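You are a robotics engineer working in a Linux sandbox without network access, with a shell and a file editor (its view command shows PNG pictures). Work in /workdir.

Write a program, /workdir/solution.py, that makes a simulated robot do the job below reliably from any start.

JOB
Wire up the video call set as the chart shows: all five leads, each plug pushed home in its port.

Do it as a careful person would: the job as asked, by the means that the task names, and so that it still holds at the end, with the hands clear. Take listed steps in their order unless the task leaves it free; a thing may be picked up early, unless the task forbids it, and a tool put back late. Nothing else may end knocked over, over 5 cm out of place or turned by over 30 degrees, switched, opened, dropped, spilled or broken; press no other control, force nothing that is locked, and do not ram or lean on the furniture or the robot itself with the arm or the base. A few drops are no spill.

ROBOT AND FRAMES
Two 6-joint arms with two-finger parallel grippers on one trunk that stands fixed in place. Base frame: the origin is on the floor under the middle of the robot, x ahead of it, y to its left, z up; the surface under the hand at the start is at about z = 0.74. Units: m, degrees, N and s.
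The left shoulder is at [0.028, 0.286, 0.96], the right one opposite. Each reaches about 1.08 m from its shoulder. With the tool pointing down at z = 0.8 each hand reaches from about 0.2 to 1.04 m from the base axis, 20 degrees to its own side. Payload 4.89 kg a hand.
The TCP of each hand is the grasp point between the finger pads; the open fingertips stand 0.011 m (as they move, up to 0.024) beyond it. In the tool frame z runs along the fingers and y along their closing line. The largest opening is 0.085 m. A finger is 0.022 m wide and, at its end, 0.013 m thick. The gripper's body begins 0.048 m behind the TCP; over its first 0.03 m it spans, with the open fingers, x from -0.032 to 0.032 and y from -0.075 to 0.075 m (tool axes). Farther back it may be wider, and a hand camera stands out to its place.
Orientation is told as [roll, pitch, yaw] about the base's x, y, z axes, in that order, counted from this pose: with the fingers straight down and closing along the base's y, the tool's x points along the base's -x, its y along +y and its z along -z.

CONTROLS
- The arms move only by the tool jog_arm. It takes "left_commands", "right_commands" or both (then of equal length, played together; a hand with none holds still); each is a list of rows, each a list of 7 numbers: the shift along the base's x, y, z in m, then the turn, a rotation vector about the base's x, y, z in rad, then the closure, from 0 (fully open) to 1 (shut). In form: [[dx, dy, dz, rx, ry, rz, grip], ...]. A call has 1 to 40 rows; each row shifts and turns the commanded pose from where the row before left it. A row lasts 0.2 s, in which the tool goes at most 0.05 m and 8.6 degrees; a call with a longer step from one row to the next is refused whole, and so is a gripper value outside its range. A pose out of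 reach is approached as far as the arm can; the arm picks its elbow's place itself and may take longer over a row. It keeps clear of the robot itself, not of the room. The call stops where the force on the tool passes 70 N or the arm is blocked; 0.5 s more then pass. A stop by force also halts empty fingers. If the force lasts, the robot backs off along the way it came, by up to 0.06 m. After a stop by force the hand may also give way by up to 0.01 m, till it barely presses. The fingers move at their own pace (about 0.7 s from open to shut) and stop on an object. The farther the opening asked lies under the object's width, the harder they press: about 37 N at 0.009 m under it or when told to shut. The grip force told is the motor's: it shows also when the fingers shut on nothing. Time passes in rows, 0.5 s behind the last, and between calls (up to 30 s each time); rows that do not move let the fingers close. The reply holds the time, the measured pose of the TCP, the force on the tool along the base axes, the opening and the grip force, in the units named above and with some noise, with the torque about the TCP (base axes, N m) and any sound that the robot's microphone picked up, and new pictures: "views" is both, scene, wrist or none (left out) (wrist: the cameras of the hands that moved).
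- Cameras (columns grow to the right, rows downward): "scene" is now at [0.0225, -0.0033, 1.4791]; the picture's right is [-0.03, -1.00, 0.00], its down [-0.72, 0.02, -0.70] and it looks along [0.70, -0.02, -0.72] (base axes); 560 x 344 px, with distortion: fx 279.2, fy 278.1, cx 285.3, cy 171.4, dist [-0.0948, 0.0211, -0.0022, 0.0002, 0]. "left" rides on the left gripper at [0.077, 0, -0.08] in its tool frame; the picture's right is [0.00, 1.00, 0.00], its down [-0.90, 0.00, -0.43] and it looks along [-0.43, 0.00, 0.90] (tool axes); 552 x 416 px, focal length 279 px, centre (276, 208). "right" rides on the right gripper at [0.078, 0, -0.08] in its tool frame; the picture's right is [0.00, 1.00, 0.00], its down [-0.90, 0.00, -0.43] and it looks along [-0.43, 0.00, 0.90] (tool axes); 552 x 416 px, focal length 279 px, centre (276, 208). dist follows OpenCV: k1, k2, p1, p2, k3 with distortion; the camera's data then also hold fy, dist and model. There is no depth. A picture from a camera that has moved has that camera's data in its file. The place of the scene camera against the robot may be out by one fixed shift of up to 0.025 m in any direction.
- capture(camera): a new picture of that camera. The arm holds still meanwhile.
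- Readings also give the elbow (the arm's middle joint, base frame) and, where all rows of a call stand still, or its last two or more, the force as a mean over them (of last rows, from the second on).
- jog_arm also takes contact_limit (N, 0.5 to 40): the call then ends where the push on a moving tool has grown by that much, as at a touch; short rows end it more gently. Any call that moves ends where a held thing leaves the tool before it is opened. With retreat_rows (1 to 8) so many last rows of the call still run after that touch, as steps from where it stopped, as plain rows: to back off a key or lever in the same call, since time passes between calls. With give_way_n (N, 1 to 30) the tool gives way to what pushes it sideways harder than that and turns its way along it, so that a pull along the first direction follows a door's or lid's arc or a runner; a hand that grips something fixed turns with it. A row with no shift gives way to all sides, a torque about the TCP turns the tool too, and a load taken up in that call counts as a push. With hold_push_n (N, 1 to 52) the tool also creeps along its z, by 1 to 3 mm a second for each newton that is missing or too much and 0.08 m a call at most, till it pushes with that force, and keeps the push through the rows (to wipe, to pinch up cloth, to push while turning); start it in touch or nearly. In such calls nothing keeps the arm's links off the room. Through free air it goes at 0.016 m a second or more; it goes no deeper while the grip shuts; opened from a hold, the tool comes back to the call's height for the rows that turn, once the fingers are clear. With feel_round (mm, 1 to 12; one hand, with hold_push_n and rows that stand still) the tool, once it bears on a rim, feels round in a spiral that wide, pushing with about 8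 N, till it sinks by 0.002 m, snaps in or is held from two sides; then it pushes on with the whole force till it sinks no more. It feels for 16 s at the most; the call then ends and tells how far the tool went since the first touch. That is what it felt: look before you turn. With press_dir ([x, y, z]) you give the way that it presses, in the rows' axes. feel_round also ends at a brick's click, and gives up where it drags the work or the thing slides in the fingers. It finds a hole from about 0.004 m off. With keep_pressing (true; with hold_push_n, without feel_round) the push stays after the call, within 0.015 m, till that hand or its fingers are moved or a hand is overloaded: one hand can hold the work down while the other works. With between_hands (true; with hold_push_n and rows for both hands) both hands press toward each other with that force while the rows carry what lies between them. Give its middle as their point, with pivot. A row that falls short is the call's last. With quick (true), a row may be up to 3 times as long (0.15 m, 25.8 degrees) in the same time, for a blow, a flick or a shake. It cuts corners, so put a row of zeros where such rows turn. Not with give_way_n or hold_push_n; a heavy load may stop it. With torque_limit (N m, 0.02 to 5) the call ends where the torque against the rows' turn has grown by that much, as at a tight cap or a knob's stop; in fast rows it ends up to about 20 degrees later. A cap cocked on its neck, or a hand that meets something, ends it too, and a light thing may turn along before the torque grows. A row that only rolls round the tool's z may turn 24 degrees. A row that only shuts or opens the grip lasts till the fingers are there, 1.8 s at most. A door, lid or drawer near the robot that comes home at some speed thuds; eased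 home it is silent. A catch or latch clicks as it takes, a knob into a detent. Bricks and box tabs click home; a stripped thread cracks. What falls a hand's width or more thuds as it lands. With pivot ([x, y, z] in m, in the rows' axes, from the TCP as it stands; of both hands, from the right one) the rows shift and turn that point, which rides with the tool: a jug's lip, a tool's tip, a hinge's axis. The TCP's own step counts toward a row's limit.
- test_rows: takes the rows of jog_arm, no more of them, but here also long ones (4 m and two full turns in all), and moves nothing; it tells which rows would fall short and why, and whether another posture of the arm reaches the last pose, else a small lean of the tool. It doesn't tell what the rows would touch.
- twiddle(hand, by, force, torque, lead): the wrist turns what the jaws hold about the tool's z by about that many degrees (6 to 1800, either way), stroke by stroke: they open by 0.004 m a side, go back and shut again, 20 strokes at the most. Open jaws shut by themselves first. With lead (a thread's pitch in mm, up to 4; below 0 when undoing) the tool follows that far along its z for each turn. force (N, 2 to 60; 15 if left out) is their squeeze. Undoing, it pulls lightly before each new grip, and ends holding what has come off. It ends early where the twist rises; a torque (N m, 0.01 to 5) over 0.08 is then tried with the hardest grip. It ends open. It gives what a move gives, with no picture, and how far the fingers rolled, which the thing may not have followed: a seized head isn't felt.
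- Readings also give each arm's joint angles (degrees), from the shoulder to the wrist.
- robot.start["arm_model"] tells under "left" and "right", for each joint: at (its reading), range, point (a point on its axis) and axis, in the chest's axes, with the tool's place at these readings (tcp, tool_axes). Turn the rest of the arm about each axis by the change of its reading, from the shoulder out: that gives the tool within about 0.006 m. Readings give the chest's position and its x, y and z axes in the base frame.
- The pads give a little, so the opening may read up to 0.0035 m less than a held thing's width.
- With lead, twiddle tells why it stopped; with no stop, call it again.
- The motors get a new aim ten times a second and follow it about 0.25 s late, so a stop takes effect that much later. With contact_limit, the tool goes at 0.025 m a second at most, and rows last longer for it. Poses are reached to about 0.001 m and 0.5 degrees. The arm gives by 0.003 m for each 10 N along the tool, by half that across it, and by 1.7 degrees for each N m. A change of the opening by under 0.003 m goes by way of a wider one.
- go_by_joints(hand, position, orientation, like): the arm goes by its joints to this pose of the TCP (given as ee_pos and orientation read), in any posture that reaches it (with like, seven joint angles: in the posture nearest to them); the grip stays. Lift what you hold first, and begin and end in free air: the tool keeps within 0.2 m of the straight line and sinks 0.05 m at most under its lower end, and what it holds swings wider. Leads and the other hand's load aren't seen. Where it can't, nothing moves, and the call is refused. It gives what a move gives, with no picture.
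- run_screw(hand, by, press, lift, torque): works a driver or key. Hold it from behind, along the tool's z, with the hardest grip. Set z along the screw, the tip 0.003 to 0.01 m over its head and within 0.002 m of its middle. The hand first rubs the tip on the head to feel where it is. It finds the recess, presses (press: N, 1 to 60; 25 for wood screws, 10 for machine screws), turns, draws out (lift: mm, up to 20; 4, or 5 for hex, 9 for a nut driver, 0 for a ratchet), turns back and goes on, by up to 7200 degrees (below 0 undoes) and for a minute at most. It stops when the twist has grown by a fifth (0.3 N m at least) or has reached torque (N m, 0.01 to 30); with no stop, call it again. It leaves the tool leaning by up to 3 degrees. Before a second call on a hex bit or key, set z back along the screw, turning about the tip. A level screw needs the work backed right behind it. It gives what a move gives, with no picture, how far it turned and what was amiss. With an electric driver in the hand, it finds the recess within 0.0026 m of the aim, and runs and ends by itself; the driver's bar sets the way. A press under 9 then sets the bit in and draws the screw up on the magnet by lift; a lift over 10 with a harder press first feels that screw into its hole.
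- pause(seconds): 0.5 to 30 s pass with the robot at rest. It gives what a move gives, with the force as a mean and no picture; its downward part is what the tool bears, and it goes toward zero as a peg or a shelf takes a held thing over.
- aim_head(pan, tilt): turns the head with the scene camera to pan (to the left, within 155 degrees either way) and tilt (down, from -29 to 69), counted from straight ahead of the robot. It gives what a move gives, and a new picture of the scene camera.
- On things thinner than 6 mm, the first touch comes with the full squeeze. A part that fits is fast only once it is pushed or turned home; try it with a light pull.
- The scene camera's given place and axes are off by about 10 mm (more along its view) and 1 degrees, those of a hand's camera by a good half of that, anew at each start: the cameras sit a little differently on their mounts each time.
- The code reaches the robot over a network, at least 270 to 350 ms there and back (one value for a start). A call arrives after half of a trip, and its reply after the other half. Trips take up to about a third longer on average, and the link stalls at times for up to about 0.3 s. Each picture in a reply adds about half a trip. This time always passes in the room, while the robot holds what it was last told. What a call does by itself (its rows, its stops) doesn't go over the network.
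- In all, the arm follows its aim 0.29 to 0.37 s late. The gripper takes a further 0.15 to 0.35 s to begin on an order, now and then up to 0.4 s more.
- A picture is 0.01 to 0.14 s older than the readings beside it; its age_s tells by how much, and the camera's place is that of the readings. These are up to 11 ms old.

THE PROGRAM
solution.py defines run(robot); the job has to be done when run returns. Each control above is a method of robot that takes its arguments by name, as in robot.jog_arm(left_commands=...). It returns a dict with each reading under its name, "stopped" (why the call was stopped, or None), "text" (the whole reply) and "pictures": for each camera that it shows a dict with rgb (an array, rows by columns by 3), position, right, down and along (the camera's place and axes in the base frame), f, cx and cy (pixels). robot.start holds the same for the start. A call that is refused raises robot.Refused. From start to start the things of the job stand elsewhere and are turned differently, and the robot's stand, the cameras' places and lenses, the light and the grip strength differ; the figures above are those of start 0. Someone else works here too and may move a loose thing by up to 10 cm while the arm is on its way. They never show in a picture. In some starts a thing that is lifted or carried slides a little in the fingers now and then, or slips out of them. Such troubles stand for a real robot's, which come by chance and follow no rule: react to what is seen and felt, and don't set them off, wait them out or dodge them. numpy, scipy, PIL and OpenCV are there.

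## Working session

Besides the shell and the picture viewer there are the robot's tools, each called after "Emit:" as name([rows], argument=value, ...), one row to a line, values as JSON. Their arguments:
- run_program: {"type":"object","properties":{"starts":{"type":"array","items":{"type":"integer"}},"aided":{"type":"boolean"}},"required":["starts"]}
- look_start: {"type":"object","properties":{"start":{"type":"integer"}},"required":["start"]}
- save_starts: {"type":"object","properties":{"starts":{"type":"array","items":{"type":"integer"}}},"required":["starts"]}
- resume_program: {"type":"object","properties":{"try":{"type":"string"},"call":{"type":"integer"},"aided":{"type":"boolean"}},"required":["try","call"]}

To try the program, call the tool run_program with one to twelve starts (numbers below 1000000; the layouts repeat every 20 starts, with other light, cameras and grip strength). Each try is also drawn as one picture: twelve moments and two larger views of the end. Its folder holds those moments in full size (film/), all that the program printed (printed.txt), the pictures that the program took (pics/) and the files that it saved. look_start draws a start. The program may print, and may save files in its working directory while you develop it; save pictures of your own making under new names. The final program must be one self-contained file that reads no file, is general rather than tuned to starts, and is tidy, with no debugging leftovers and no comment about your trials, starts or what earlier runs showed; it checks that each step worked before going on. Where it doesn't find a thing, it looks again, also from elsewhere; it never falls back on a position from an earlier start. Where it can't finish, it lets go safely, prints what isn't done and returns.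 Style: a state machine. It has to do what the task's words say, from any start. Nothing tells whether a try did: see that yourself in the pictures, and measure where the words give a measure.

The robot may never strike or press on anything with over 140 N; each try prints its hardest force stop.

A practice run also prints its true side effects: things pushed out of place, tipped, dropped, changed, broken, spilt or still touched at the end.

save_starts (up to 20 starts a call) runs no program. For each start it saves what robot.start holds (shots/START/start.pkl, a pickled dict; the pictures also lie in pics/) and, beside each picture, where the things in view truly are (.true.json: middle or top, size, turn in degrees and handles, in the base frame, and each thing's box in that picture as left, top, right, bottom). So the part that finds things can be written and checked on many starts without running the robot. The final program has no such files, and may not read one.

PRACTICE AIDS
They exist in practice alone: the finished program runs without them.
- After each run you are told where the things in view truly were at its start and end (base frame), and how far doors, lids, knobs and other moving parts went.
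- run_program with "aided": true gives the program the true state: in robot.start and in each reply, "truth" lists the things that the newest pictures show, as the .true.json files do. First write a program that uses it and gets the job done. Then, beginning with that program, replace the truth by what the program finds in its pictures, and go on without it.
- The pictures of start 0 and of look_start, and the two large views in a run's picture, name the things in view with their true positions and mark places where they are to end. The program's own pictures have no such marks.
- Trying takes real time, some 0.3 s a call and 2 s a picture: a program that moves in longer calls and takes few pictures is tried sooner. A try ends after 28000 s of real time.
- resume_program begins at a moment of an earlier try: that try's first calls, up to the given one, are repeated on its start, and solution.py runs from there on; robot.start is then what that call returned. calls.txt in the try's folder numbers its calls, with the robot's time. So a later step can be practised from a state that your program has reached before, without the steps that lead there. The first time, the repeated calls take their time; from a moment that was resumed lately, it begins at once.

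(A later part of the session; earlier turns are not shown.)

```bash
cd /workdir; cat src/g_job.py
```

```text
# ---------------------------------------------------------------- the job

MAX_ROUNDS = 60
MAX_PUSHES = 3
TRAVEL_HEIGHT = 0.075
PUSH_FORCE = 18.0
HOME_TOLERANCE = 0.0013


class State(Enum):
    SURVEY = auto()
    OVERVIEW = auto()
    INSPECT = auto()
    APPROACH = auto()
    GRASP = auto()
    CARRY = auto()
    INSERT = auto()
    RELEASE = auto()
    SET_DOWN = auto()
    PULL_CLEAR = auto()
    FINAL_CHECK = auto()
    RESEAT = auto()
    FINISH = auto()


class Job:
    """The state machine. Each state has a method of its name, which returns the next state."""

    def __init__(self, robot):
        self.robot = robot
        self.hands = [Hand(robot, "left", 1), Hand(robot, "right", -1)]
        self.row = None
        self.seated, self.loose, self.overviews = set(), {}, {}
        self.last_seen = {index: place for index, (_, place) in enumerate(PORTS)}
        self.tried, self.pushed_again, self.mistaken, self.rounds = {}, Counter(), [], 0
        self.gaps = {}
        # The plug in work: who takes it where and how, what follows the grasp, and how it then sits in the tool frame.
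        self.hand = self.port = self.plug = self.grip = self.purpose = self.held = None

    def run(self):
        state = State.SURVEY
        while state is not State.FINISH:
            try:
                state = getattr(self, state.name.lower())()
            except self.robot.Refused as refusal:
                print("A call was refused:", refusal)
                self.rounds += MAX_ROUNDS // 4
                state = State.SET_DOWN if self.held and state is not State.SET_DOWN else State.OVERVIEW
        self.finish()

    # ------------------------------------------------------------ moves and looks

    def travel(self, hand, place, tilt, yaw=0.0):
        """Brings the open, empty hand to a place of the row's frame, high enough over all plugs."""
        self.rise(hand)
        return hand.move(self.row.to_base(place), tool_axes(self.row.yaw + yaw, tilt), FULL_OPENING)

    def rise(self, hand):
        missing = self.row.table + TRAVEL_HEIGHT + fingertip(hand.width) - hand.aim[2]
        if missing > 0.012:
            hand.move(hand.aim + UP * missing, step=0.015)

    def take_hand(self, *places):
        """The hand for work at these places along the row; the other one makes room for it."""
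        hand, other = self.hands if sum(places) > 0 else self.hands[::-1]
        if min(abs(self.row.from_base(other.aim)[1] - y) for y in places) < 0.33:
            self.park(other)
        return hand

    def park(self, hand):
        self.travel(hand, (-0.16, 0.40 * hand.side, 0.24), 0.0)

    def look_down(self, hand, x, y):
        """A picture from straight above a place of the row's frame, or as nearly as the boxes and the microphone allow."""
        limit = -0.075 if y > self.row.places()[0] - 0.1 else -0.05
        self.travel(hand, (min(x + 0.059, limit), y, 0.11), -12.0)
        return hand.look()

    def port_gap(self, index):
        """Looks closely at a port, thrice unless all is well: how far its plug stands out, or None if none is in it."""
        y = self.row.places()[index]
        hand, gaps = self.take_hand(y), []
        for aside in (0.0, 0.02, -0.02):
            self.travel(hand, (-0.06, y + aside, 0.085), -5.0)
            gap = find_gap(hand.look(), self.row, index)
            gaps += [] if gap is None else [gap]
            if gaps and np.mean(gaps) < HOME_TOLERANCE:
                break
        return np.mean(gaps) if gaps else None

    def open_ports(self, name):
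        return [index for index, (colour, _) in enumerate(PORTS) if colour == name and index not in self.seated]

    def plugs_in(self, views, name):
        seats = [seat(self.row, index) for index in self.seated]
        found = distinct([plug for view in views for plug in find_plugs(view, name, self.row, seats)])
        return [plug for plug in found if not any(
            plug.name == other.name and np.linalg.norm(plug.position - other.position) < 0.012 for other in self.mistaken)]

    def search(self, name, thorough):
        """The lead's loose plugs; where the overviews miss one, it looks from nearer and from elsewhere."""
        plugs, ports = self.plugs_in(self.overviews.values(), name), self.open_ports(name)
        places = [(x, y + 0.04 * (self.rounds % 3 - 1)) for x in (-0.09, -0.22) for y in np.linspace(-0.31, 0.31, 6)]
        last_seen = np.mean([self.last_seen[index] for index in ports])
        places.sort(key=lambda place: np.hypot(place[0] + 0.1, place[1] - last_seen))
        for x, y in places if thorough else places[:3]:
            if len(plugs) >= len(ports):
                break
            plugs = distinct(plugs + self.plugs_in([self.look_down(self.take_hand(y), x, y)], name))
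        if thorough and len(plugs) < len(ports):
            self.seated |= {index for index in ports if self.port_gap(index) is not None}
        return plugs[:len(self.open_ports(name))]

    def find_loose(self, thorough):
        """The loose plugs under the ports that they are to go to, so that a lead's two ends don't cross."""
        loose = {}
        for name in filter(self.open_ports, KINDS):
            plugs = sorted(self.search(name, thorough), key=lambda plug: -self.row.from_base(plug.position)[1])
            loose.update(zip(self.open_ports(name), plugs))
        self.last_seen.update({index: self.row.from_base(plug.position)[1] for index, plug in loose.items()})
        return loose

    def clutter(self, plug, cables=np.zeros((0, 3))):
        others = [other for other in self.loose.values() if np.linalg.norm(other.position - plug.position) > 0.008]
        return Clutter(self.row, plug, others, self.seated, cables)

    def failures(self, plug):
        """How often this plug was tried where it lies now."""
        return sum(np.linalg.norm(place - plug.position) < 0.018 for place in self.tried.get(plug.name, []))

    def holds_plug(self):
        return -0.002 < self.hand.width - self.plug.size[1] < 0.0015

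    def place_for(self, plug):
        """The tool's pose that puts the held plug where that one is."""
        axes = plug.axes @ self.held.axes.T
        return plug.position - axes @ self.held.position, axes

    def free_place(self, toward=None):
        cables = find_cables(self.overviews[self.hand], self.row, self.plug, (0.002, 0.02))
        return self.clutter(self.plug, cables).free_place(toward) + UP * self.plug.size[2] / 2

    def give_up(self):
        self.rise(self.hand)
        return State.OVERVIEW

    def let_go(self):
        hand = self.hand
        hand.move(opening=min(hand.width + 2 * RELEASE_GAP, FULL_OPENING), rest=3)
        hand.move(hand.aim - hand.aim_axes[:, 2] * 0.04, step=0.01)
        self.held = None
        return self.give_up()

    # ------------------------------------------------------------ states

    def survey(self):
        """Finds the row of boxes, and measures it and the cameras' mounts from several sides."""
        for x, z in ((0.55, 1.0), (0.48, 1.05), (0.60, 1.05)):
            views = []
            for hand in self.hands:
                hand.move(np.array([x, 0.2 * hand.side, z]), tool_axes(0.0, 22.0), FULL_OPENING)
                views.append(hand.look())
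                place_camera(views[-1])
            row, strips = find_row(views)
            if strips < 4.0 or len(adjust(row, views, 0.015)) < 5:
                continue
            self.row = row
            for hand in self.hands:
                for yaw, tilt, (back, y, height) in ((0, 0, (0.11, 0.17, 0.17)), (25, 30, (0.10, 0.14, 0.09)), (0, 15, (0.07, 0.17, 0.06))):
                    self.travel(hand, (-back, y * hand.side, height), tilt, yaw * hand.side)
                    views.append(hand.look())
                self.park(hand)
            adjust(row, views, 0.004)
            misses = adjust(row, views, 0.002)
            if len(misses) >= 20 and np.median(abs(misses)) < 0.8:
                return State.OVERVIEW
        self.row = None
        return State.FINISH

    def overview(self):
        """Checks that the seated plugs are still in, finds the loose ones and picks the next."""
        self.rounds += 1
        if self.rounds > MAX_ROUNDS or self.row is None:
            return State.FINISH
        for hand in sorted(self.hands, key=lambda hand: hand is not self.hand):
            self.travel(hand, (-0.10, 0.19 * hand.side, 0.235), -5.0)
            self.overviews[hand] = hand.look()
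        for index in sorted(self.seated):
            in_view = max(min(seat(self.row, index).fill(view)) for view in self.overviews.values())
            if in_view < 0.3 and self.port_gap(index) is None:
                self.seated.remove(index)
        if len(self.seated) == len(PORTS):
            return State.FINAL_CHECK
        loose = self.loose = self.find_loose(False) or self.find_loose(True)
        if not loose:
            self.rounds, self.mistaken = self.rounds + 5, []
            return State.OVERVIEW
        costs = order_costs(self.row, loose, self.seated)
        self.port = min(loose, key=lambda index: costs[index] + 0.3 * self.failures(loose[index])
                        + 0.7 * (not self.clutter(loose[index]).port_grips(index)))
        return State.INSPECT

    def inspect(self):
        """Looks at the plug from above and plans the grip: for the port if there is room, else to bring it into the open."""
        sought = self.loose[self.port]
        x, y, _ = self.row.from_base(sought.position)
        self.hand = self.take_hand(y, self.row.places()[self.port])
        view = self.look_down(self.hand, x, y)
        fits = self.plugs_in([view], sought.name) + [locate(sought, view, self.row)]
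        self.plug = max(fits, key=lambda plug: plug.quality * (np.linalg.norm(plug.position - sought.position) < 0.015))
        if self.plug.quality < 0.45:
            self.mistaken.append(sought)
            return State.OVERVIEW
        self.loose[self.port] = self.plug
        clutter = self.clutter(self.plug, find_cables(view, self.row, self.plug, (0.002, 0.017, 0.032)))
        to_port, to_shift, on_cable = clutter.port_grips(self.port), clutter.shift_grips(), clutter.cable_grips(view)
        plans = [(State.CARRY, to_port, False), (State.CARRY, to_port, True), (State.SET_DOWN, to_shift, False),
                 (State.PULL_CLEAR, on_cable, False), (State.SET_DOWN, to_shift[::-1], True), (State.PULL_CLEAR, on_cable[3:], True)]
        plans = [plan for plan in plans if plan[1]]
        attempt = self.failures(self.plug)
        self.tried.setdefault(self.plug.name, []).append(self.plug.position)
        if not plans:
            return State.OVERVIEW
        self.purpose, grips, wary = plans[attempt % len(plans)]
        if self.purpose is State.PULL_CLEAR:
            self.grip = grips[0]
            clutter.plan_entry(self.grip, clutter.cables)
        else:
            self.grip = clutter.best(grips, wary)
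        return State.APPROACH

    def approach(self):
        """Brings the open fingers to just above their place, pushing cables aside, and checks that the plug has stayed."""
        hand, grip, plug = self.hand, self.grip, self.plug
        entry, opening = (np.zeros(3), grip.opening) if grip.entry is None else (grip.entry, 0.002)
        hand.move(grip.tcp(TRAVEL_HEIGHT) + entry, grip.axes, opening, rest=3)
        arrived = (hand.is_at(grip.tcp(TRAVEL_HEIGHT) + entry, grip.axes)
                   and hand.move(grip.tcp(grip.hover) + entry, step=0.005, contact_limit=5))
        if arrived and grip.entry is not None:
            arrived = hand.move(grip.tcp(grip.hover), step=0.004, contact_limit=5) and hand.move(opening=grip.opening, rest=3)
        if arrived and self.purpose is not State.PULL_CLEAR:
            view = hand.look()
            seen = fit_plug(plug, view, ON_TABLE)
            along, across, _ = (seen.position - plug.position) @ plug.axes * (seen.quality > 0.6)
            arrived = seen.fill(view)[0] > 0.25 and abs(along) < 0.005 and abs(across) < 0.006
            if arrived and abs(across) > 0.002:
                grip.point = grip.point + across * heading(plug.yaw + 90.0)
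                hand.move(grip.tcp(grip.hover), contact_limit=5)
        return State.GRASP if arrived else self.give_up()

    def grasp(self):
        """Lowers and shuts the fingers, checks what they hold, and brings it out from under whatever hangs over it."""
        hand, grip, plug = self.hand, self.grip, self.plug
        if not hand.move(grip.tcp(), step=0.003, contact_limit=4):
            hand.move(hand.aim + UP * 1.2 * MM)
            if hand.aim[2] > grip.tcp(grip.height - 0.003)[2]:
                return self.give_up()
        hand.move(opening=0.0, rest=4)
        lying = turn("z", grip.yaw + 180.0 * (abs(wrapped(plug.yaw - grip.yaw)) > 90.0))
        middle = np.r_[plug.position[:2], self.row.table + plug.size[2] / 2]
        self.held = Plug(plug.name, (middle - hand.aim) @ hand.aim_axes * [1, 0, 1], hand.aim_axes.T @ lying)
        if hand.width < 0.0015 or hand.width > grip.width + 0.0015:
            return self.let_go()
        if grip.exits:
            hand.move(hand.aim + UP * 0.007, step=0.004)
        for step in grip.exits:
            hand.move(hand.aim + step, step=0.005, contact_limit=4)
        return State.SET_DOWN if self.purpose is State.CARRY and not self.holds_plug() else self.purpose

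    def carry(self):
        """Lifts the plug and brings it before its port."""
        hand, ahead = self.hand, heading(self.row.yaw)
        home, axes = self.place_for(seat(self.row, self.port))
        before = home - ahead * self.plug.kind.tip
        height = home[2] + TRAVEL_HEIGHT - PORT_HEIGHT
        for place, turned in ((np.r_[hand.aim[:2], height], None), (np.r_[(before - 0.025 * ahead)[:2], height], axes),
                              (before - 0.008 * ahead, axes)):
            if not (hand.move(place, turned, step=0.01, contact_limit=4) and self.holds_plug()):
                return State.SET_DOWN
        return State.INSERT

    def is_latched(self, home):
        """Whether the plug has snapped in, or else is all the way in and withstands a light pull."""
        hand, ahead = self.hand, heading(self.row.yaw)
        if (hand.position - home) @ ahead < -0.005:
            return False
        if "snap" in hand.text:
            return True
        for _ in range(14):
            hand.move(hand.aim - ahead * (0.6 * MM + 0.15 * MM * max(-hand.force @ ahead, 0.0)), rest=3)
            if hand.force @ ahead > 3.5:
                hand.move(hand.aim + ahead * 0.002)
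                return True
            if (hand.position - home) @ ahead < -0.007:
                break
        return False

    def insert(self):
        """Pushes the plug home; if its tip meets the box's front instead, feels round for the port."""
        hand, ahead = self.hand, heading(self.row.yaw)
        home, _ = self.place_for(seat(self.row, self.port))
        hand.move(home + ahead * 0.008, step=0.002, rest=0, contact_limit=PUSH_FORCE)
        if self.is_latched(home):
            return State.RELEASE
        if self.holds_plug():
            hand.move(hand.aim - ahead * 0.002)
            hand.move(rest=2, feel_round=5, hold_push_n=PUSH_FORCE, press_dir=ahead.tolist())
            if self.is_latched(home):
                return State.RELEASE
        self.seated.discard(self.port)
        hand.move(home - ahead * (self.plug.kind.tip + 0.025), step=0.004, contact_limit=12)
        return State.SET_DOWN

    def release(self):
        self.seated.add(self.port)
        self.loose.pop(self.port, None)
        return self.let_go()

    def set_down(self):
        """Lays the plug on a free spot, heading for the boxes as nearly as the wrist allows, to be gripped anew."""
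        hand, row = self.hand, self.row
        if hand.width < 0.002:
            return self.let_go()
        reversal = 0.0 if self.held.axes[0, 0] < 0 else np.copysign(180.0 - MAX_YAW, self.plug.yaw)
        place, axes = self.place_for(Plug(self.plug.name, self.free_place(), turn("z", row.yaw + reversal)))
        above = np.r_[place[:2], place[2] + 0.06]
        hand.move(np.r_[hand.aim[:2], above[2]], step=0.01, contact_limit=5)
        hand.move(above, axes, step=0.01, contact_limit=5)
        if not hand.move(np.r_[hand.aim[:2], place[2]], step=0.005, contact_limit=5):
            hand.move(hand.aim + UP * 1.5 * MM)
        return self.let_go()

    def pull_clear(self):
        """Draws a hemmed-in plug into the open by its cable."""
        hand = self.hand
        way = (self.free_place((self.grip.point - self.plug.position) * [1, 1, 0]) - self.plug.position) * [1, 1, 0]
        hand.move(hand.aim + UP * 0.005, step=0.0025)
        start = hand.aim
        if hand.move(start + 0.3 * way, step=0.001, contact_limit=2.5):
            hand.move(start + way, step=0.0025, contact_limit=2.5)
        return self.let_go()

    def final_check(self):
        """Looks closely at every port."""
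        for index in range(len(PORTS)):
            gap = self.gaps[index] = self.port_gap(index)
            if gap is None:
                self.seated.remove(index)
                return State.OVERVIEW
            if gap > HOME_TOLERANCE and self.pushed_again[index] < MAX_PUSHES:
                self.port, self.plug = index, seat(self.row, index).moved(np.r_[-gap, np.zeros(5)])
                return State.RESEAT
        return State.FINISH

    def reseat(self):
        """Grips a plug that stands out of its port, deep and from wide in case it sags or is askew, to push it home again."""
        self.pushed_again[self.port] += 1
        hand = self.hand = self.take_hand(self.row.places()[self.port])
        plug = self.plug
        grip = Grip(self.row, plug.points(-0.003 * AHEAD), plug.yaw, 15.0, *plug.size[1:])
        place = grip.tcp(PORT_HEIGHT - 0.012)
        hand.move(place - grip.axes[:, 2] * 0.055, grip.axes, grip.width + 0.02, rest=3)
        if not hand.move(place, step=0.004, contact_limit=4):
            return self.let_go()
        hand.move(opening=0.0, rest=4)
        self.held = Plug(plug.name, (plug.position - hand.aim) @ hand.aim_axes * [1, 0, 1], hand.aim_axes.T @ plug.axes)
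        return State.INSERT if self.holds_plug() else self.let_go()

    def finish(self):
        """Takes the hands away and tells what isn't done."""
        if self.row is None:
            print("Not done: the row of boxes was not found, so no lead is plugged in.")
            return
        for hand in self.hands:
            self.park(hand)
        faults = [f"port {index + 1} has no {name} plug" if index not in self.seated else f"the plug of port {index + 1} stands out"
                  for index, (name, _) in enumerate(PORTS)
                  if index not in self.seated or (self.gaps.get(index) or 0.0) > HOME_TOLERANCE]
        print("Not done (ports counted from the left): " + ", ".join(faults) if faults else "All five leads are plugged in.")


def run(robot):
    Job(robot).run()
```

```bash
cd /workdir; cat src/c_row.py src/d_plug.py
```

```text
# ---------------------------------------------------------------- the row of boxes

class Row:
    """The boxes' front plane and the ports in it. Its frame: x into the boxes, y to the left, z up from the table."""

    def __init__(self, x, y, yaw):
        self.values = np.r_[x, y, TABLE_Z, yaw, np.zeros(len(PORTS))]

    @property
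    def table(self):
        return self.values[2]

    @property
    def yaw(self):
        return self.values[3]

    @property
    def axes(self):
        return rotation(UP * np.radians(self.yaw))

    def to_base(self, points):
        return np.asarray(points, float) @ self.axes.T + self.values[:3]

    def from_base(self, points):
        return (np.asarray(points, float) - self.values[:3]) @ self.axes

    def places(self):
        return np.array([place for _, place in PORTS]) + self.values[4:]

    def port(self, index, height=PORT_HEIGHT):
        return self.to_base([0.0, self.places()[index], height])

    def solid(self):
        """Points of the boxes' fronts and tops, of the webcam, of the microphone and of what stands on the next table."""
        mic, webcam = self.places()[:2]
        return self.to_base(np.vstack([box_points((0.0, -0.37, 0.0), (0.0, 0.39, 0.060), 0.006),
                                       box_points((0.012, -0.37, 0.066), (0.07, 0.39, 0.066), 0.012),
                                       box_points((0.008, webcam - 0.03, 0.102), (0.05, webcam + 0.03, 0.155), 0.01),
                                       box_points((0.025, mic - 0.01, 0.06), (0.06, mic + 0.01, 0.17), 0.013),
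                                       box_points((0.002, mic - 0.02, 0.17), (0.04, mic + 0.02, 0.23), 0.013),
                                       box_points((-0.35, 0.44, 0.0), (0.0, 0.44, 0.09), 0.015)]))


def find_row(views):
    """Finds the line of coloured strips that matches the chart; returns the row and the number of strips seen."""
    step = 3 * MM
    xs, ys = np.arange(0.35, 1.15, step), np.arange(-0.8, 0.8, step)
    x, y = np.meshgrid(xs, ys, indexing="ij")
    grid = np.stack([x, y, np.full_like(x, TABLE_Z + STRIP_HEIGHT)], -1)
    maps = {}
    for name in ("green", "red", "blue", "yellow"):
        seen = [cv2.blur(view.sample(view.colour(name), grid), (7, 1)) for view in views]
        peaks = ndimage.maximum_filter(np.minimum(np.max(seen, axis=0) * 2, 1.0), (7, 5))
        maps[name] = cv2.GaussianBlur(peaks, (0, 0), 1.5)
    best = (None, -1.0)
    for yaw in np.arange(-24, 25, 1.5):
        total = 0
        for name, place in PORTS:
            if name in maps:
                shift = turn("z", yaw) @ LEFT * place / step
                total = total + cv2.warpAffine(maps[name], np.float32([[1, 0, -shift[1]], [0, 1, -shift[0]]]), x.shape[::-1])
        i, j = np.unravel_index(np.argmax(total), total.shape)
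        if total[i, j] > best[1]:
            best = (Row(xs[i], ys[j], yaw), float(total[i, j]))
    return best


def find_mark(view, row, index, is_hole, reach):
    """The pixel of a port's hole or of its coloured strip, sought within reach of where it is expected."""
    name = PORTS[index][0]
    size = np.array(KINDS[name].hole if is_hole else STRIP_SIZE)
    middle = row.port(index, PORT_HEIGHT if is_hole else STRIP_HEIGHT)
    plane = row.axes.T[1:]
    rough = reach > 5 * MM
    step = (0.8 if rough else 0.3) * MM
    half = size / 2 + 2.6 * MM
    u, v = plane_grid(*half, step)
    if not view.inside(view.project(middle + np.array([half, -half, half * [1, -1], half * [-1, 1]]) @ plane)).all():
        return None
    blur = np.linalg.norm(middle - view.pose()[0]) / view.camera.focal
    is_round = is_hole and KINDS[name].is_round
    shapes = [soft_shape(u, v, size, blur, is_round)]
    grid = middle + np.stack(plane_grid(*(half + reach), step), -1) @ plane
    if rough:
        misfit = cv2.matchTemplate(view.sample(view.colour(name), grid), shapes[0].astype(np.float32), cv2.TM_SQDIFF)
        offset = peak(1 - misfit / shapes[0].sum(), 0.3)
    else:
        if is_hole:
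            shapes.append(soft_shape(u, v, size + 2 * RIM_WIDTH, blur, is_round))
        basis = np.linalg.qr(np.stack([np.ones_like(u), u, v] + shapes, -1).reshape(u.size, -1))[0]
        basis = basis.T.reshape(-1, *u.shape).astype(np.float32)
        explained, spread = 0, 6.0 * u.size
        for image in cv2.split(view.sample(view.rgb, grid)):
            image = image - image.mean()
            parts = [cv2.matchTemplate(image, part, cv2.TM_CCORR) ** 2 for part in basis]
            explained = explained + sum(parts[3:])
            spread = spread + cv2.matchTemplate(image * image, np.ones(u.shape, np.float32), cv2.TM_CCORR) - sum(parts[:3])
        offset = peak(explained / spread, 0.62 if is_hole else 0.8)
    return None if offset is None else view.project(middle + offset * step @ plane)


def pad_match(view, side, reach, step):
    """A corner of a finger pad's grey edge, and how well that edge fits the picture at shifts of up to reach."""
    length = 0.020
    corner = view.position + view.axes @ [PAD_HALF_WIDTH, side * (view.opening / 2 + PAD_EDGE_OFFSET),
                                          fingertip(view.opening) - PAD_LENGTH]
    half = np.array([PAD_EDGE_WIDTH / 2 + 2 * MM, length / 2])
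    u, v = plane_grid(*half, step)
    shape = soft_shape(u, v - 3 * MM, (PAD_EDGE_WIDTH, length), 2 * step).astype(np.float32)
    grid = np.stack(plane_grid(*(half + reach), step), -1) + [0.0, length / 2 - 3 * MM]
    image = view.sample(view.rgb.min(axis=2), corner + grid @ view.axes.T[1:])
    return corner, cv2.matchTemplate(image, shape, cv2.TM_CCOEFF_NORMED)


def place_camera(view):
    """Sets the camera's place on its mount so that both open finger pads are where the picture shows them."""
    camera, step, best = view.camera, 0.6 * MM, (0.0, None)
    for depth in np.arange(-0.045, 0.045, 1.5 * MM):
        camera.error = np.r_[0.0, 0.0, depth, np.zeros(3)]
        score = sum(pad_match(view, side, 0.024, step)[1] for side in (1, -1)) / 2
        offset = peak(score, 0.6)
        if offset is not None and score.max() > best[0]:
            best = (score.max(), camera.error - np.r_[np.r_[0.0, offset * step] @ camera.axes, np.zeros(3)])
    camera.error = np.zeros(6) if best[1] is None else best[1]
    return best[0]


def find_pad(view, side):
    """The place of a finger pad's corner and the pixel where it is seen, or None."""
    step = 0.2 * MM
    corner, score = pad_match(view, side, 3 * MM, step)
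    offset = peak(score, 0.75)
    return None if offset is None else (corner, view.project(corner + offset * step @ view.axes.T[1:]))


def sight_marks(row, view, reach):
    """The ports' holes and strips that the view shows: their indices, heights and pixels."""
    rough = reach > 5 * MM
    marks = [(index, PORT_HEIGHT if is_hole else STRIP_HEIGHT, find_mark(view, row, index, is_hole, reach))
             for index, (name, _) in enumerate(PORTS) for is_hole in (False, True)
             if not (rough and (is_hole or name == "white"))]
    marks = [mark for mark in marks if mark[2] is not None]
    return tuple(map(np.array, zip(*marks)))


def adjust(row, views, reach):
    """Fits the row and the cameras' mounts to the ports and finger pads in the views; returns the marks' misses."""
    cameras = list(dict.fromkeys(view.camera for view in views))
    marks = [(view, sight_marks(row, view, reach)) for view in views]
    pads = [(view, find_pad(view, side)) for view in views for side in (1, -1)]
    count = len(row.values)
    prior = np.r_[row.values[:2], TABLE_Z, row.yaw, np.zeros(len(PORTS) + 6 * len(cameras))]
    spread = np.r_[0.05, 0.05, 0.5 * MM, 5.0, np.full(len(PORTS), 0.4 * MM),
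                   np.tile([10 * MM] * 3 + [0.012] * 3, len(cameras))]
    noise = 1.5 if reach > 5 * MM else 0.5

    def misses(values):
        row.values = values[:count]
        errors = dict(zip(cameras, values[count:].reshape(-1, 6)))
        places = row.places()
        of_marks = [view.project(row.to_base(np.c_[0.0 * seen[0], places[seen[0]], seen[1]]), errors[view.camera]) - seen[2]
                    for view, seen in marks if seen]
        of_pads = [view.project(seen[0], errors[view.camera]) - seen[1] for view, seen in pads if seen]
        return np.vstack([np.zeros((0, 2))] + of_marks), np.reshape(of_pads, (-1, 2))

    def residuals(values):
        of_marks, of_pads = misses(values)
        return np.r_[of_marks.ravel() / noise, of_pads.ravel() / 0.5, (values - prior) / spread]

    values = np.r_[row.values, np.concatenate([camera.error for camera in cameras])]
    values = least_squares(residuals, values, x_scale=spread, loss="soft_l1", f_scale=1.5, max_nfev=30).x
    for camera, error in zip(cameras, values[count:].reshape(-1, 6)):
        camera.error = error
    return misses(values)[0]


def register(view, row, index):
    """Corrects the view's distance from the boxes by the line, beside that port, where their front meets the wood."""
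    step = 0.25 * MM
    x, y = np.meshgrid(FOOT_RECESS + np.arange(-28, 29) * step, row.places()[index] + np.r_[-24:-12, 13:25] * MM)
    r, _, b = cv2.split(view.sample(view.rgb, row.to_base(np.stack([x, y, 0 * x], -1))))
    fall = -ndimage.gaussian_filter1d(np.median(r - 1.3 * b, axis=0), 4.0, order=1, mode="nearest")[16:-16]
    view.position = view.position - heading(row.yaw) * (np.argmax(fall) - len(fall) // 2) * step


# ---------------------------------------------------------------- plugs

CORNERS = np.array(np.meshgrid(*[(-1.0, 1.0)] * 3)).reshape(3, -1).T
ON_TABLE = (0.02, 0.02, 0.0003, 0.03, 0.03, 0.5)
IN_PORT = (0.008, 0.002, 0.0002, 0.005, 0.01, 0.06)


class Plug:
    """A plug's body: its middle and its axes (x toward the metal tip, z across its flat side)."""

    def __init__(self, name, position, axes, quality=0.0):
        self.name, self.position, self.axes, self.quality = name, np.array(position, float), axes, quality
        self.kind = KINDS[name]
        self.size = np.array(self.kind.body)

    @property
    def yaw(self):
        return np.degrees(np.arctan2(self.axes[1, 0], self.axes[0, 0]))

    def points(self, local):
        return self.position + np.asarray(local, float) @ self.axes.T

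    def moved(self, change):
        """The plug shifted along, and turned about, its own axes."""
        return Plug(self.name, self.points(change[:3]), self.axes @ rotation(change[3:]), self.quality)

    def parts(self, margin=0.0):
        """Points that fill the body, the metal tip and the sleeve."""
        half, hole = self.size / 2, np.array(self.kind.hole) / 2
        boxes = [(-half, half), (np.r_[half[0], -hole], np.r_[half[0] + self.kind.tip, hole]),
                 (-np.r_[half[0] + SLEEVE_LENGTH, SLEEVE_RADIUS, SLEEVE_RADIUS], np.r_[-half[0], SLEEVE_RADIUS, SLEEVE_RADIUS])]
        return [self.points(box_points(low - margin, high + margin, 0.005)) for low, high in boxes]

    def circles(self, view, local):
        """The picture's circles (centres, radii) of balls that round off the body at these places of its core."""
        points = self.points(local * (self.size / 2 - self.kind.radius))
        position, axes = view.pose()
        return view.project(points), self.kind.radius * view.camera.focal / np.maximum((points - position) @ axes[:, 2], 0.01)

    def outline(self, view):
        """The body's outline, but for where the cable leaves it: places of the core, pixels and outward normals."""
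        centres = self.circles(view, CORNERS)[0]
        ring = cv2.convexHull(centres.astype(np.float32), returnPoints=False).ravel()
        local, normals = [], []
        for a, b in zip(ring, np.roll(ring, -1)):
            side = centres[b] - centres[a]
            count = int(np.clip(np.linalg.norm(side) / 2.0, 1, 25))
            local.extend(CORNERS[a] + np.outer((np.arange(count) + 0.5) / count, CORNERS[b] - CORNERS[a]))
            normals.extend([np.array([side[1], -side[0]]) / max(np.linalg.norm(side), 1e-6)] * count)
        local, normals = np.array(local), np.array(normals)
        centres, radii = self.circles(view, local)
        pixels = centres + normals * radii[:, None]
        sleeve = view.project(self.points(np.outer(-self.size[0] / 2 - np.linspace(0, 2 * SLEEVE_LENGTH, 12), AHEAD)))
        gap = np.linalg.norm((pixels + normals)[:, None] - sleeve, axis=2).min(axis=1)
        free = gap > radii * 3.5 * MM / self.kind.radius + 1.0
        return local[free], pixels[free], normals[free]

    def covers(self, view, pixels, margin=1.0):
        """Which of the pixels show the body."""
        centres, radii = self.circles(view, CORNERS)
        hull = cv2.convexHull(centres.astype(np.float32))
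        depths = [cv2.pointPolygonTest(hull, pixel.tolist(), True) for pixel in np.reshape(pixels, (-1, 2))]
        return np.reshape(depths, np.shape(pixels)[:-1]) > -radii.mean() - margin

    def fill(self, view):
        """How well the lead's colour fills the body, and how well the start of the cable."""
        inner = np.array(np.meshgrid(np.linspace(-0.4, 0.4, 5), (-0.3, 0.0, 0.3), (-0.3, 0.3))).reshape(3, -1).T * self.size
        cable = np.outer(-self.size[0] / 2 - np.linspace(0.008, 0.024, 5), AHEAD) + np.outer((-3, 0, 3), LEFT * MM)[:, None]
        body, cable = (view.sample(view.colour(self.name), self.points(local)) for local in (inner, cable))
        return body.mean(), np.max(cable * [[0.8], [1.0], [0.8]], axis=0).mean()

    def likeness(self, view):
        """High where the lead's colour fills the body and the cable behind it, and nothing around them."""
        _, pixels, normals = self.outline(view)
        margin = 3 * MM * view.camera.focal / np.linalg.norm(self.position - view.pose()[0])
        around = pick(view.colour(self.name), pixels + normals * margin).mean() if len(pixels) else 1.0
        tip = view.sample(view.colour(self.name), self.points(box_points((0.004, -0.002, 0), (0.007, 0.002, 0), 0.002) + self.size * AHEAD / 2))
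        body, cable = self.fill(view)
        return body + 0.5 * cable - 0.2 * tip.mean() - around


def find_edges(plug, view, reach):
    """Where the picture shows the body's outline, in the form of Plug.outline, and the number of places looked at."""
    local, pixels, normals = plug.outline(view)
    if len(pixels):
        seen = ~view.hidden(pixels + 2 * normals)
        local, pixels, normals = local[seen], pixels[seen], normals[seen]
    if not len(pixels):
        return local, pixels, normals, 0
    steps = np.arange(-reach - 2.5, reach + 2.51, 0.25)
    lines = pixels[:, None] + normals[:, None] * steps[:, None]
    fall = -ndimage.gaussian_filter1d(pick(view.contrast(plug.name), lines), 3.0, order=1, mode="nearest")[:, 8:-8]
    colour = pick(view.colour(plug.name), lines)
    crossing = colour[:, :-16] - colour[:, 16:] > 0.3
    rows, best = np.arange(len(pixels)), np.clip(np.argmax(fall * crossing, axis=1), 1, fall.shape[1] - 2)
    a, b, c = (fall[rows, best + k] for k in (-1, 0, 1))
    found = crossing[rows, best] & (b >= np.maximum(a, c)) & (b > 0.004)
    offset = steps[best + 8] + 0.3 + 0.125 * (a - c) / np.minimum(a - 2 * b + c, -1e-9)
    return local[found], (pixels + normals * offset[:, None])[found], normals[found], len(pixels)


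def fit_plug(guess, view, spread):
    """Moves the plug, as far as spread allows along and about its axes, till its outline fits the view."""
    change, spread, quality = np.zeros(6), np.array(spread, float), 0.0
    for reach in (6, 3, 2):
        local, pixels, normals, sought = find_edges(guess.moved(change), view, reach)
        if len(pixels) < 8:
            return Plug(guess.name, guess.position, guess.axes)

        def residuals(values):
            centres, radii = guess.moved(values).circles(view, local)
            return np.r_[((centres - pixels) * normals).sum(axis=1) + radii, values / spread]

        result = least_squares(residuals, change, x_scale=spread, loss="soft_l1", f_scale=0.2 * reach, max_nfev=15)
        change = result.x
        quality = np.sum(abs(result.fun[:len(pixels)]) < 1.0) / max(sought, 16)
    plug = guess.moved(change)
    plug.quality = quality
    return plug


def locate(guess, view, row):
    """Fits a plug that lies on the table about there; its quality is low unless outline, colour and place all suit."""
    slid = [guess.moved(np.r_[ahead, np.zeros(5)]) for ahead in np.arange(-0.009, 0.01, 0.003)]
    plug = fit_plug(max(slid, key=lambda plug: plug.likeness(view)), view, ON_TABLE)
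    ends = plug.points(np.outer((plug.size[0] / 2, -plug.size[0] / 2 - 2 * SLEEVE_LENGTH), AHEAD))
    likeness = plug.likeness(view) if row.from_base(ends)[:, 0].max() < 2 * MM else 0.0
    plug.quality = min(0.6 * plug.quality + 0.3 * likeness, likeness - 0.3)
    return plug


def find_plugs(view, name, row, seated=()):
    """The plugs of that colour that lie on the table before the boxes, the clearest first."""
    step, height = 1.5 * MM, KINDS[name].body[2] / 2
    x, y = np.meshgrid(np.arange(-0.42, 0.0, step), np.arange(-0.43, 0.46, step))
    grid = row.to_base(np.stack([x, y, np.full_like(x, height)], -1))
    colour = view.sample(view.colour(name), grid)
    cover, wide = (cv2.GaussianBlur(colour, (0, 0), width / step) for width in (4.5 * MM, 16 * MM))
    blobs = np.argwhere((cover > 0.45) & (wide < 0.7) & (cover == ndimage.maximum_filter(cover, 11)))
    plugs = []
    for i, j in sorted(blobs, key=lambda blob: wide[tuple(blob)] - cover[tuple(blob)])[:8]:
        pixel = view.project(grid[i, j])
        if any(plug.covers(view, pixel) for plug in seated) or view.wood_around(grid[i, j]) < 0.25:
            continue
        guesses = [Plug(name, grid[i, j] + heading(yaw) * ahead, turn("z", yaw)) for yaw in range(0, 360, 15) for ahead in (0.0, 0.005)]
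        guess = max(guesses, key=lambda guess: guess.likeness(view))
        fits = [locate(guess.moved(np.r_[np.zeros(5), angle]), view, row) for angle in (0.0, np.pi)]
        plugs.append(max(fits, key=lambda plug: plug.quality))
    return distinct([plug for plug in plugs if plug.quality > 0.55])


def distinct(plugs):
    """The plugs without those that were found twice, the clearest first."""
    kept = []
    for plug in sorted(plugs, key=lambda plug: -plug.quality):
        if all(np.linalg.norm(plug.position - other.position) > 0.012 for other in kept):
            kept.append(plug)
    return kept


def seat(row, index):
    """The plug as it sits when it is home in that port."""
    name = PORTS[index][0]
    return Plug(name, row.port(index) - heading(row.yaw) * KINDS[name].body[0] / 2, row.axes)


def find_gap(view, row, index):
    """How far the farther front corner of the plug in that port stands off the box; None if the view shows no plug there."""
    register(view, row, index)
    fits = [fit_plug(seat(row, index).moved(np.r_[-out, np.zeros(5)]), view, IN_PORT) for out in (0.0, 0.005, 0.010)]
    plug = max(fits, key=lambda plug: plug.quality + plug.fill(view)[0])
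    if plug.quality < 0.4 or plug.fill(view)[0] < 0.7:
        return None
    return -row.from_base(plug.points(plug.size / 2 * [(1, 1, 0), (1, -1, 0)]))[:, 0].min()


def find_cables(view, row, plug, heights):
    """Where on the table the leads in the view would be if they ran at these heights; the plug itself is left out."""
    masks = {name: np.uint8(view.colour(name) > 0.5) for name in KINDS}
    for part, name in zip(plug.parts(2 * MM), (plug.name, "white", plug.name)):
        cv2.fillConvexPoly(masks[name], cv2.convexHull(np.int32(np.round(view.project(part)))), 0)
    mask = np.max(list(masks.values()), axis=0)
    pixels = np.argwhere(cv2.morphologyEx(mask, cv2.MORPH_OPEN, np.ones((2, 2), np.uint8)))[::3, ::-1]
    pixels = pixels[row.from_base(view.on_level(pixels, row.table))[:, 0] < -2 * MM]
    points = np.vstack([view.on_level(pixels, row.table + height) for height in heights])
    return points[np.linalg.norm(points - plug.position, axis=1) < 0.22]


def trace_cable(view, row, plug):
    """Follows the cable over the table from its plug on; yields points of it with their headings away from the plug."""
    point = plug.points(-AHEAD * (plug.size[0] / 2 + SLEEVE_LENGTH))
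    point[2] = row.table + CABLE_WIDTH / 2
    yaw, gaps, bends = plug.yaw + 180.0, 0, np.arange(-36.0, 37.0, 4.0)
    for _ in range(30):
        ahead = point + np.array([np.outer((0.003, 0.006, 0.009), heading(yaw + bend)) for bend in bends])
        score = view.sample(view.colour(plug.name), ahead).mean(axis=1)
        gaps = gaps + 1 if score.max() < 0.5 else 0
        if gaps > 3:
            return
        if not gaps:
            yaw += bends[np.argmax(ndimage.gaussian_filter1d(score, 2.0) - 0.002 * abs(bends))]
        if heading(yaw) @ (point - plug.position) < 0.0:
            return
        point = point + 0.005 * heading(yaw)
        if not gaps:
            yield point, yaw
```

```bash
cd /workdir; cat dbg.py rv.py shot.py sum.py ed.py; ls runs
```

```text
# ---- debug wrapper
import pickle as _pickle, time as _time, traceback as _tb, re as _re
np.set_printoptions(precision=1, suppress=True, linewidth=200)
_dbg = open("dbg.txt", "w"); _views = open("views.pkl", "wb")
def say(*a):
    print(_re.sub(r"\[ +", "[", _re.sub(r"(?<=\S) +", " ", " ".join(map(str, a)))), file=_dbg, flush=True)
class _Spy:
    def __init__(s, robot):
        s._r = robot; s.start = robot.start; s.Refused = robot.Refused; s.f = open("log.pkl", "wb"); s.n = 0
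        s._save("start", {}, robot.start); s.last = robot.start; s.truth = robot.start.get("truth")
    def _save(s, name, kw, rep):
        rep = dict(rep)
        if "pictures" in rep:
            rep["pictures"] = {k: dict(p, rgb=cv2.imencode(".png", p["rgb"])[1]) for k, p in rep["pictures"].items()}
        _pickle.dump((name, kw, rep), s.f); s.f.flush()
    def __getattr__(s, name):
        def call(**kw):
            rep = getattr(s._r, name)(**kw); s.n += 1; s._save(name, kw, rep); s.last = rep
            if rep.get("truth"): s.truth = rep["truth"]
            if name == "jog_arm":
                h = "left" if "left_commands" in kw else "right"
                extra = [l for l in rep["text"].split("\n") if not l.startswith(("left", "right", "chest", "t:", "head", "stops so far"))]
                extra = [e[:90] for e in extra if e.strip()]
                if rep["stopped"] or extra:
                    J = JOB[0]; p = J.row.from_base(rep[h + "_ee_pos"]) * 1e3 if J.row else ""
                    say("     #%d" % s.n, p, "F", np.round(rep[h + "_contact_force"], 1), "w%.1f" % (rep[h + "_gripper_width"] * 1e3), *extra)
            return rep
        return call
JOB = [None]
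def _pl(J, p):
    return "%s%s y%.0f q%.2f" % (p.name[0], np.round(J.row.from_base(p.position)[:2] * 1e3).astype(int), wrapped(p.yaw - J.row.yaw), p.quality)
def _wrap_state(name):
    f = getattr(Job, name)
    def g(J):
        JOB[0] = J; n0 = SPY.n; t0 = _time.process_time(); r = f(J); x = []
        if name == "survey" and J.row: x = [J.row.values[:4] * [1e3, 1e3, 1e3, 1]]
        if name == "overview": x = ["seated", "".join(map(str, sorted(J.seated))), "|", "; ".join("%d %s" % (i, _pl(J, p)) for i, p in sorted(J.loose.items()))]
        if name == "inspect":
            x = ["port", J.port, J.hand.name[0], _pl(J, J.plug), "try", J.failures(J.plug)]
            if r is State.APPROACH:
                G = J.grip; x += [J.purpose.name, "tilt %.0f" % G.tilt, "yaw %.0f" % G.yaw, "shift %.0f" % ((G.point - J.plug.position) @ J.plug.axes[:, 0] * 1e3), "clr %.1f" % (G.clearance * 1e3), *([] if G.entry is None else ["entry", G.entry[:2] * 1e3]), *(["back"] if len(G.exits) > (G.entry is not None) else [])]
        if name in ("grasp", "carry"): x = ["w%.1f" % (J.hand.width * 1e3), "g%.0f" % SPY.last.get(J.hand.name + "_finger_force", 0)]
        if name == "insert": x = ["at", (J.hand.position - J.place_for(seat(J.row, J.port))[0]) * 1e3]
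        say("%s #%d-%d -> %s" % (name, n0 + 1, SPY.n, r.name if r else ""), *x, "(cpu %.1f)" % (_time.process_time() - t0) if _time.process_time() - t0 > 5 else "")
        return r
    setattr(Job, name, g)
for _s in State: _wrap_state(_s.name.lower())
_look = Hand.look
def _look2(h):
    v = _look(h); J = JOB[0]; c = h.camera
    _pickle.dump(dict(n=SPY.n, hand=h.name, position=v.position, axes=v.axes, opening=v.opening, camera=dict(c.__dict__), row=J.row.values.copy() if J.row else None,
                      seated=set(J.seated), loose={i: (p.name, p.position, p.axes) for i, p in J.loose.items()}, port=J.port), _views); _views.flush()
    return v
Hand.look = _look2
_gap = Job.port_gap
def _gap2(J, i):
    n0 = SPY.n; r = _gap(J, i); say("   gap", i, "#%d-%d" % (n0 + 1, SPY.n), None if r is None else "%.1f" % (r * 1e3)); return r
Job.port_gap = _gap2
_run = run
def run(robot):
    global SPY
    SPY = _Spy(robot)
    try:
        _run(SPY)
    except Exception:
        say(_tb.format_exc()); print(_tb.format_exc()[-600:])
# rebuilds the views of a run
import pickle,rl,lib,numpy as np,cv2
from lib import *
np.set_printoptions(precision=1,suppress=True,linewidth=200)
def load(run):
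    d='runs/'+run; raw=[]; f=open(d+'/log.pkl','rb')
    while True:
        try: raw.append(pickle.load(f))
        except EOFError: break
    recs={}; f=open(d+'/views.pkl','rb')
    while True:
        try: r=pickle.load(f); recs[r['n']]=r
        except EOFError: break
    def get(n):
        while n not in recs: n+=1
        r=recs[n]; c=Camera.__new__(Camera); c.__dict__.update(r['camera'])
        v=View(c,cv2.imdecode(raw[n][2]['pictures'][r['hand']]['rgb'],1),r['position'],r['axes'],r['opening'])
        row=Row(0,0,0)
        if r['row'] is not None: row.values=r['row']
        v.row=row; v.rec=r; v.n=n; v.truth=raw[n][2].get('truth'); v.loose={i:Plug(*p) for i,p in r['loose'].items()}
        return v
    get.raw=raw; get.recs=recs
    return get
def tile(v,plugs,centre,r=45,z=4,img=None,label='',pts=None):
    c=np.round(centre).astype(int)
    im=(255*np.clip(v.rgb/230,0,1)**0.75).astype(np.uint8)[...,::-1] if img is None else np.repeat(np.clip(img*255,0,255).astype(np.uint8)[...,None],3,2)
    im=cv2.copyMakeBorder(np.ascontiguousarray(im),400,400,400,400,0)[c[1]-r+400:c[1]+r+400,c[0]-r+400:c[0]+r+400]
    im=cv2.resize(im,None,fx=z,fy=z,interpolation=cv2.INTER_CUBIC)
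    f=lambda p:tuple(np.round((p-c+r+0.5)*z-0.5).astype(int).tolist())
    for p,col in zip(plugs,[(255,255,0),(255,0,255),(0,255,255)]*9):
        for q in p.outline(v)[1]: cv2.circle(im,f(q),1,col,-1)
    if pts is not None:
        for q in pts: cv2.circle(im,f(q),1,(0,0,0),-1)
    im=np.ascontiguousarray(im[::-1,::-1]); cv2.putText(im,label,(3,14),0,0.5,(255,255,255),1)
    return im
def sheet(ims,cols,out='v/a.png'):
    ims=list(ims)
    while len(ims)%cols: ims.append(ims[0]*0)
    cv2.imwrite(out,np.vstack([np.hstack(ims[i:i+cols]) for i in range(0,len(ims),cols)]))
# shot.py run cols scale crop(x0,y0,x1,y1|-) calls...   pictures of those calls, upright
import sys,cv2,numpy as np,rl
a=sys.argv; logs={}; cols=int(a[2]); s=float(a[3]); ims=[]
for k in a[5:]:
    run=a[1]
    if ":" in k: run=a[1]+"_start"+k.split(":")[0]; k=k.split(":")[1]
    if run not in logs: logs[run]=rl.load("runs/"+run)
    log=logs[run]; k=int(k)
    while not log[k][2].get('pictures'): k+=1
    for c,p in log[k][2]['pictures'].items():
        im=p['rgb'][...,::-1]
        if c!='scene': im=im[::-1,::-1]
        if a[4]!='-': x0,y0,x1,y1=map(int,a[4].split(',')); im=im[y0:y1,x0:x1]
        im=cv2.resize((255*(im/255.)**0.75).astype(np.uint8),None,fx=s,fy=s,interpolation=cv2.INTER_CUBIC)
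        cv2.putText(im,f"{run[4:]} {k} {c[0]}",(5,18),0,0.6,(0,255,255),1); ims.append(im)
while len(ims)%cols: ims.append(ims[0]*0)
cv2.imwrite('v/a.png',np.vstack([np.hstack(ims[i:i+cols]) for i in range(0,len(ims),cols)]))
# sum.py run[_startN] [-v]: one line per episode; plain successes are folded
import re,sys,glob
verbose='-v' in sys.argv
for d in sorted(glob.glob(f'runs/{sys.argv[1]}*' if '_' not in sys.argv[1] else f'runs/{sys.argv[1]}'),key=lambda d:int(d.split('start')[1])):
    t=open(d+'/dbg.txt').read()
    t=re.sub(r' stops so far: \d+, the hardest at \d+ N','',t); t=re.sub(r'(?m)^     #\d+ \[[^\n]* w[\d.]+\n','',t)
    t=t.replace('the force on the tool changed by as much as was asked','LIM').replace('the held thing left the tool','LEFT').replace('stopped in row','r')
    t=re.sub(r' \((left|right) hand\):','',t); t=re.sub(r'(LIM|LEFT);.*','\\1',t)
    print('==',d[5:],re.search(r'survey \S+ -> \S+ ?(.*)',t)[1][:40])
    eps=re.split(r'(?m)^(?=inspect )',t); ok=[]
    def flush():
        if ok: print('  ok:',' '.join(ok)); ok.clear()
    for e in eps:
        L=e.strip().split('\n'); m=re.match(r'inspect #(\d+)-\d+ -> (\w+) port (\d) (\w) (.*)',L[0])
        gaps=re.findall(r'gap (\d) #\S+ (\S+)',e); extra=[]
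        if m:
            states=[l.split()[0] for l in L if not l.startswith(' ')]
            ev=[l for l in L if l.startswith('     #')]
            if states[:6]==['inspect','approach','grasp','carry','insert','release'] and len(ev)<=2 and not verbose:
                ok.append(m[3]+('s' if 'clr 4.5' in m[5] else '')+('e' if 'entry' in m[5] and 'entry [0. 0.]' not in m[5] else '')+('b' if 'back' in m[5] else '')+('f' if 'first touch' in e else '')+('' if 'snap' in e else 'N'))
                rest=L[[i for i,l in enumerate(L) if l.startswith('release')][0]+1:]
            else:
                flush(); print(f'  #{m[1]} p{m[3]}',m[5].replace('clr 1.0','')); rest=L[1:]
        else: rest=L[1:]
        out=[]
        for l in rest:
            mo=re.match(r'overview #(\d+)-(\d+) -> (\w+) seated (\d*)',l)
            if mo:
                if int(mo[2])-int(mo[1])>5: out.append(f'overview #{mo[1]}-{mo[2]} seated {mo[4]}')
            elif l.startswith('   gap'): pass
            elif l.startswith(('finish','release')) or re.match('approach .* GRASP',l): pass
            else: out.append(re.sub(r'(\d)\.\d(?=[^w]*\] F)','\\1',l.strip())[:120].replace(' -> OVERVIEW','').replace(' -> ','>'))
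        if gaps:
            odd=[(a,b) for a,b in gaps if b=='None' or abs(float(b))>0.9]; out.append(f'{len(gaps)} gaps '+' '.join(f'{a}:{b}' for a,b in odd))
        if out: flush(); print('     ',' | '.join(out))
    flush()
class F:
    def __init__(s,name): s.p='/workdir/src/'+name; s.t=open(s.p).read()
    def rep(s,a,b):
        assert s.t.count(a)==1,(s.t.count(a),a); s.t=s.t.replace(a,b); return s
    def between(s,a,b,new):
        assert s.t.count(a)==1,(s.t.count(a),a); i=s.t.index(a); j=s.t.index(b,i+len(a)) if b else len(s.t); s.t=s.t[:i]+new+s.t[j:]; return s
    def save(s): open(s.p,'w').write(s.t)
002_start0
003_start0
003_start11
003_start12
003_start16
003_start17
003_start18
003_start2
003_start3
003_start6
003_start8
004_start0
004_start11
004_start8
005_start0
006_start0
007_start0
008_start0
009_start0
010_start0
011_start1
011_start10
011_start13
011_start15
011_start2
011_start4
012_start0
013_start1
013_start2
013_start3
013_start4
013_start5
013_start6
014_start0
014_start1
014_start2
014_start3
015_start4
016_start10
016_start11
016_start4
016_start5
016_start6
016_start7
016_start8
016_start9
017_start12
017_start13
017_start14
017_start15
017_start16
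017_start17
017_start18
017_start19
```

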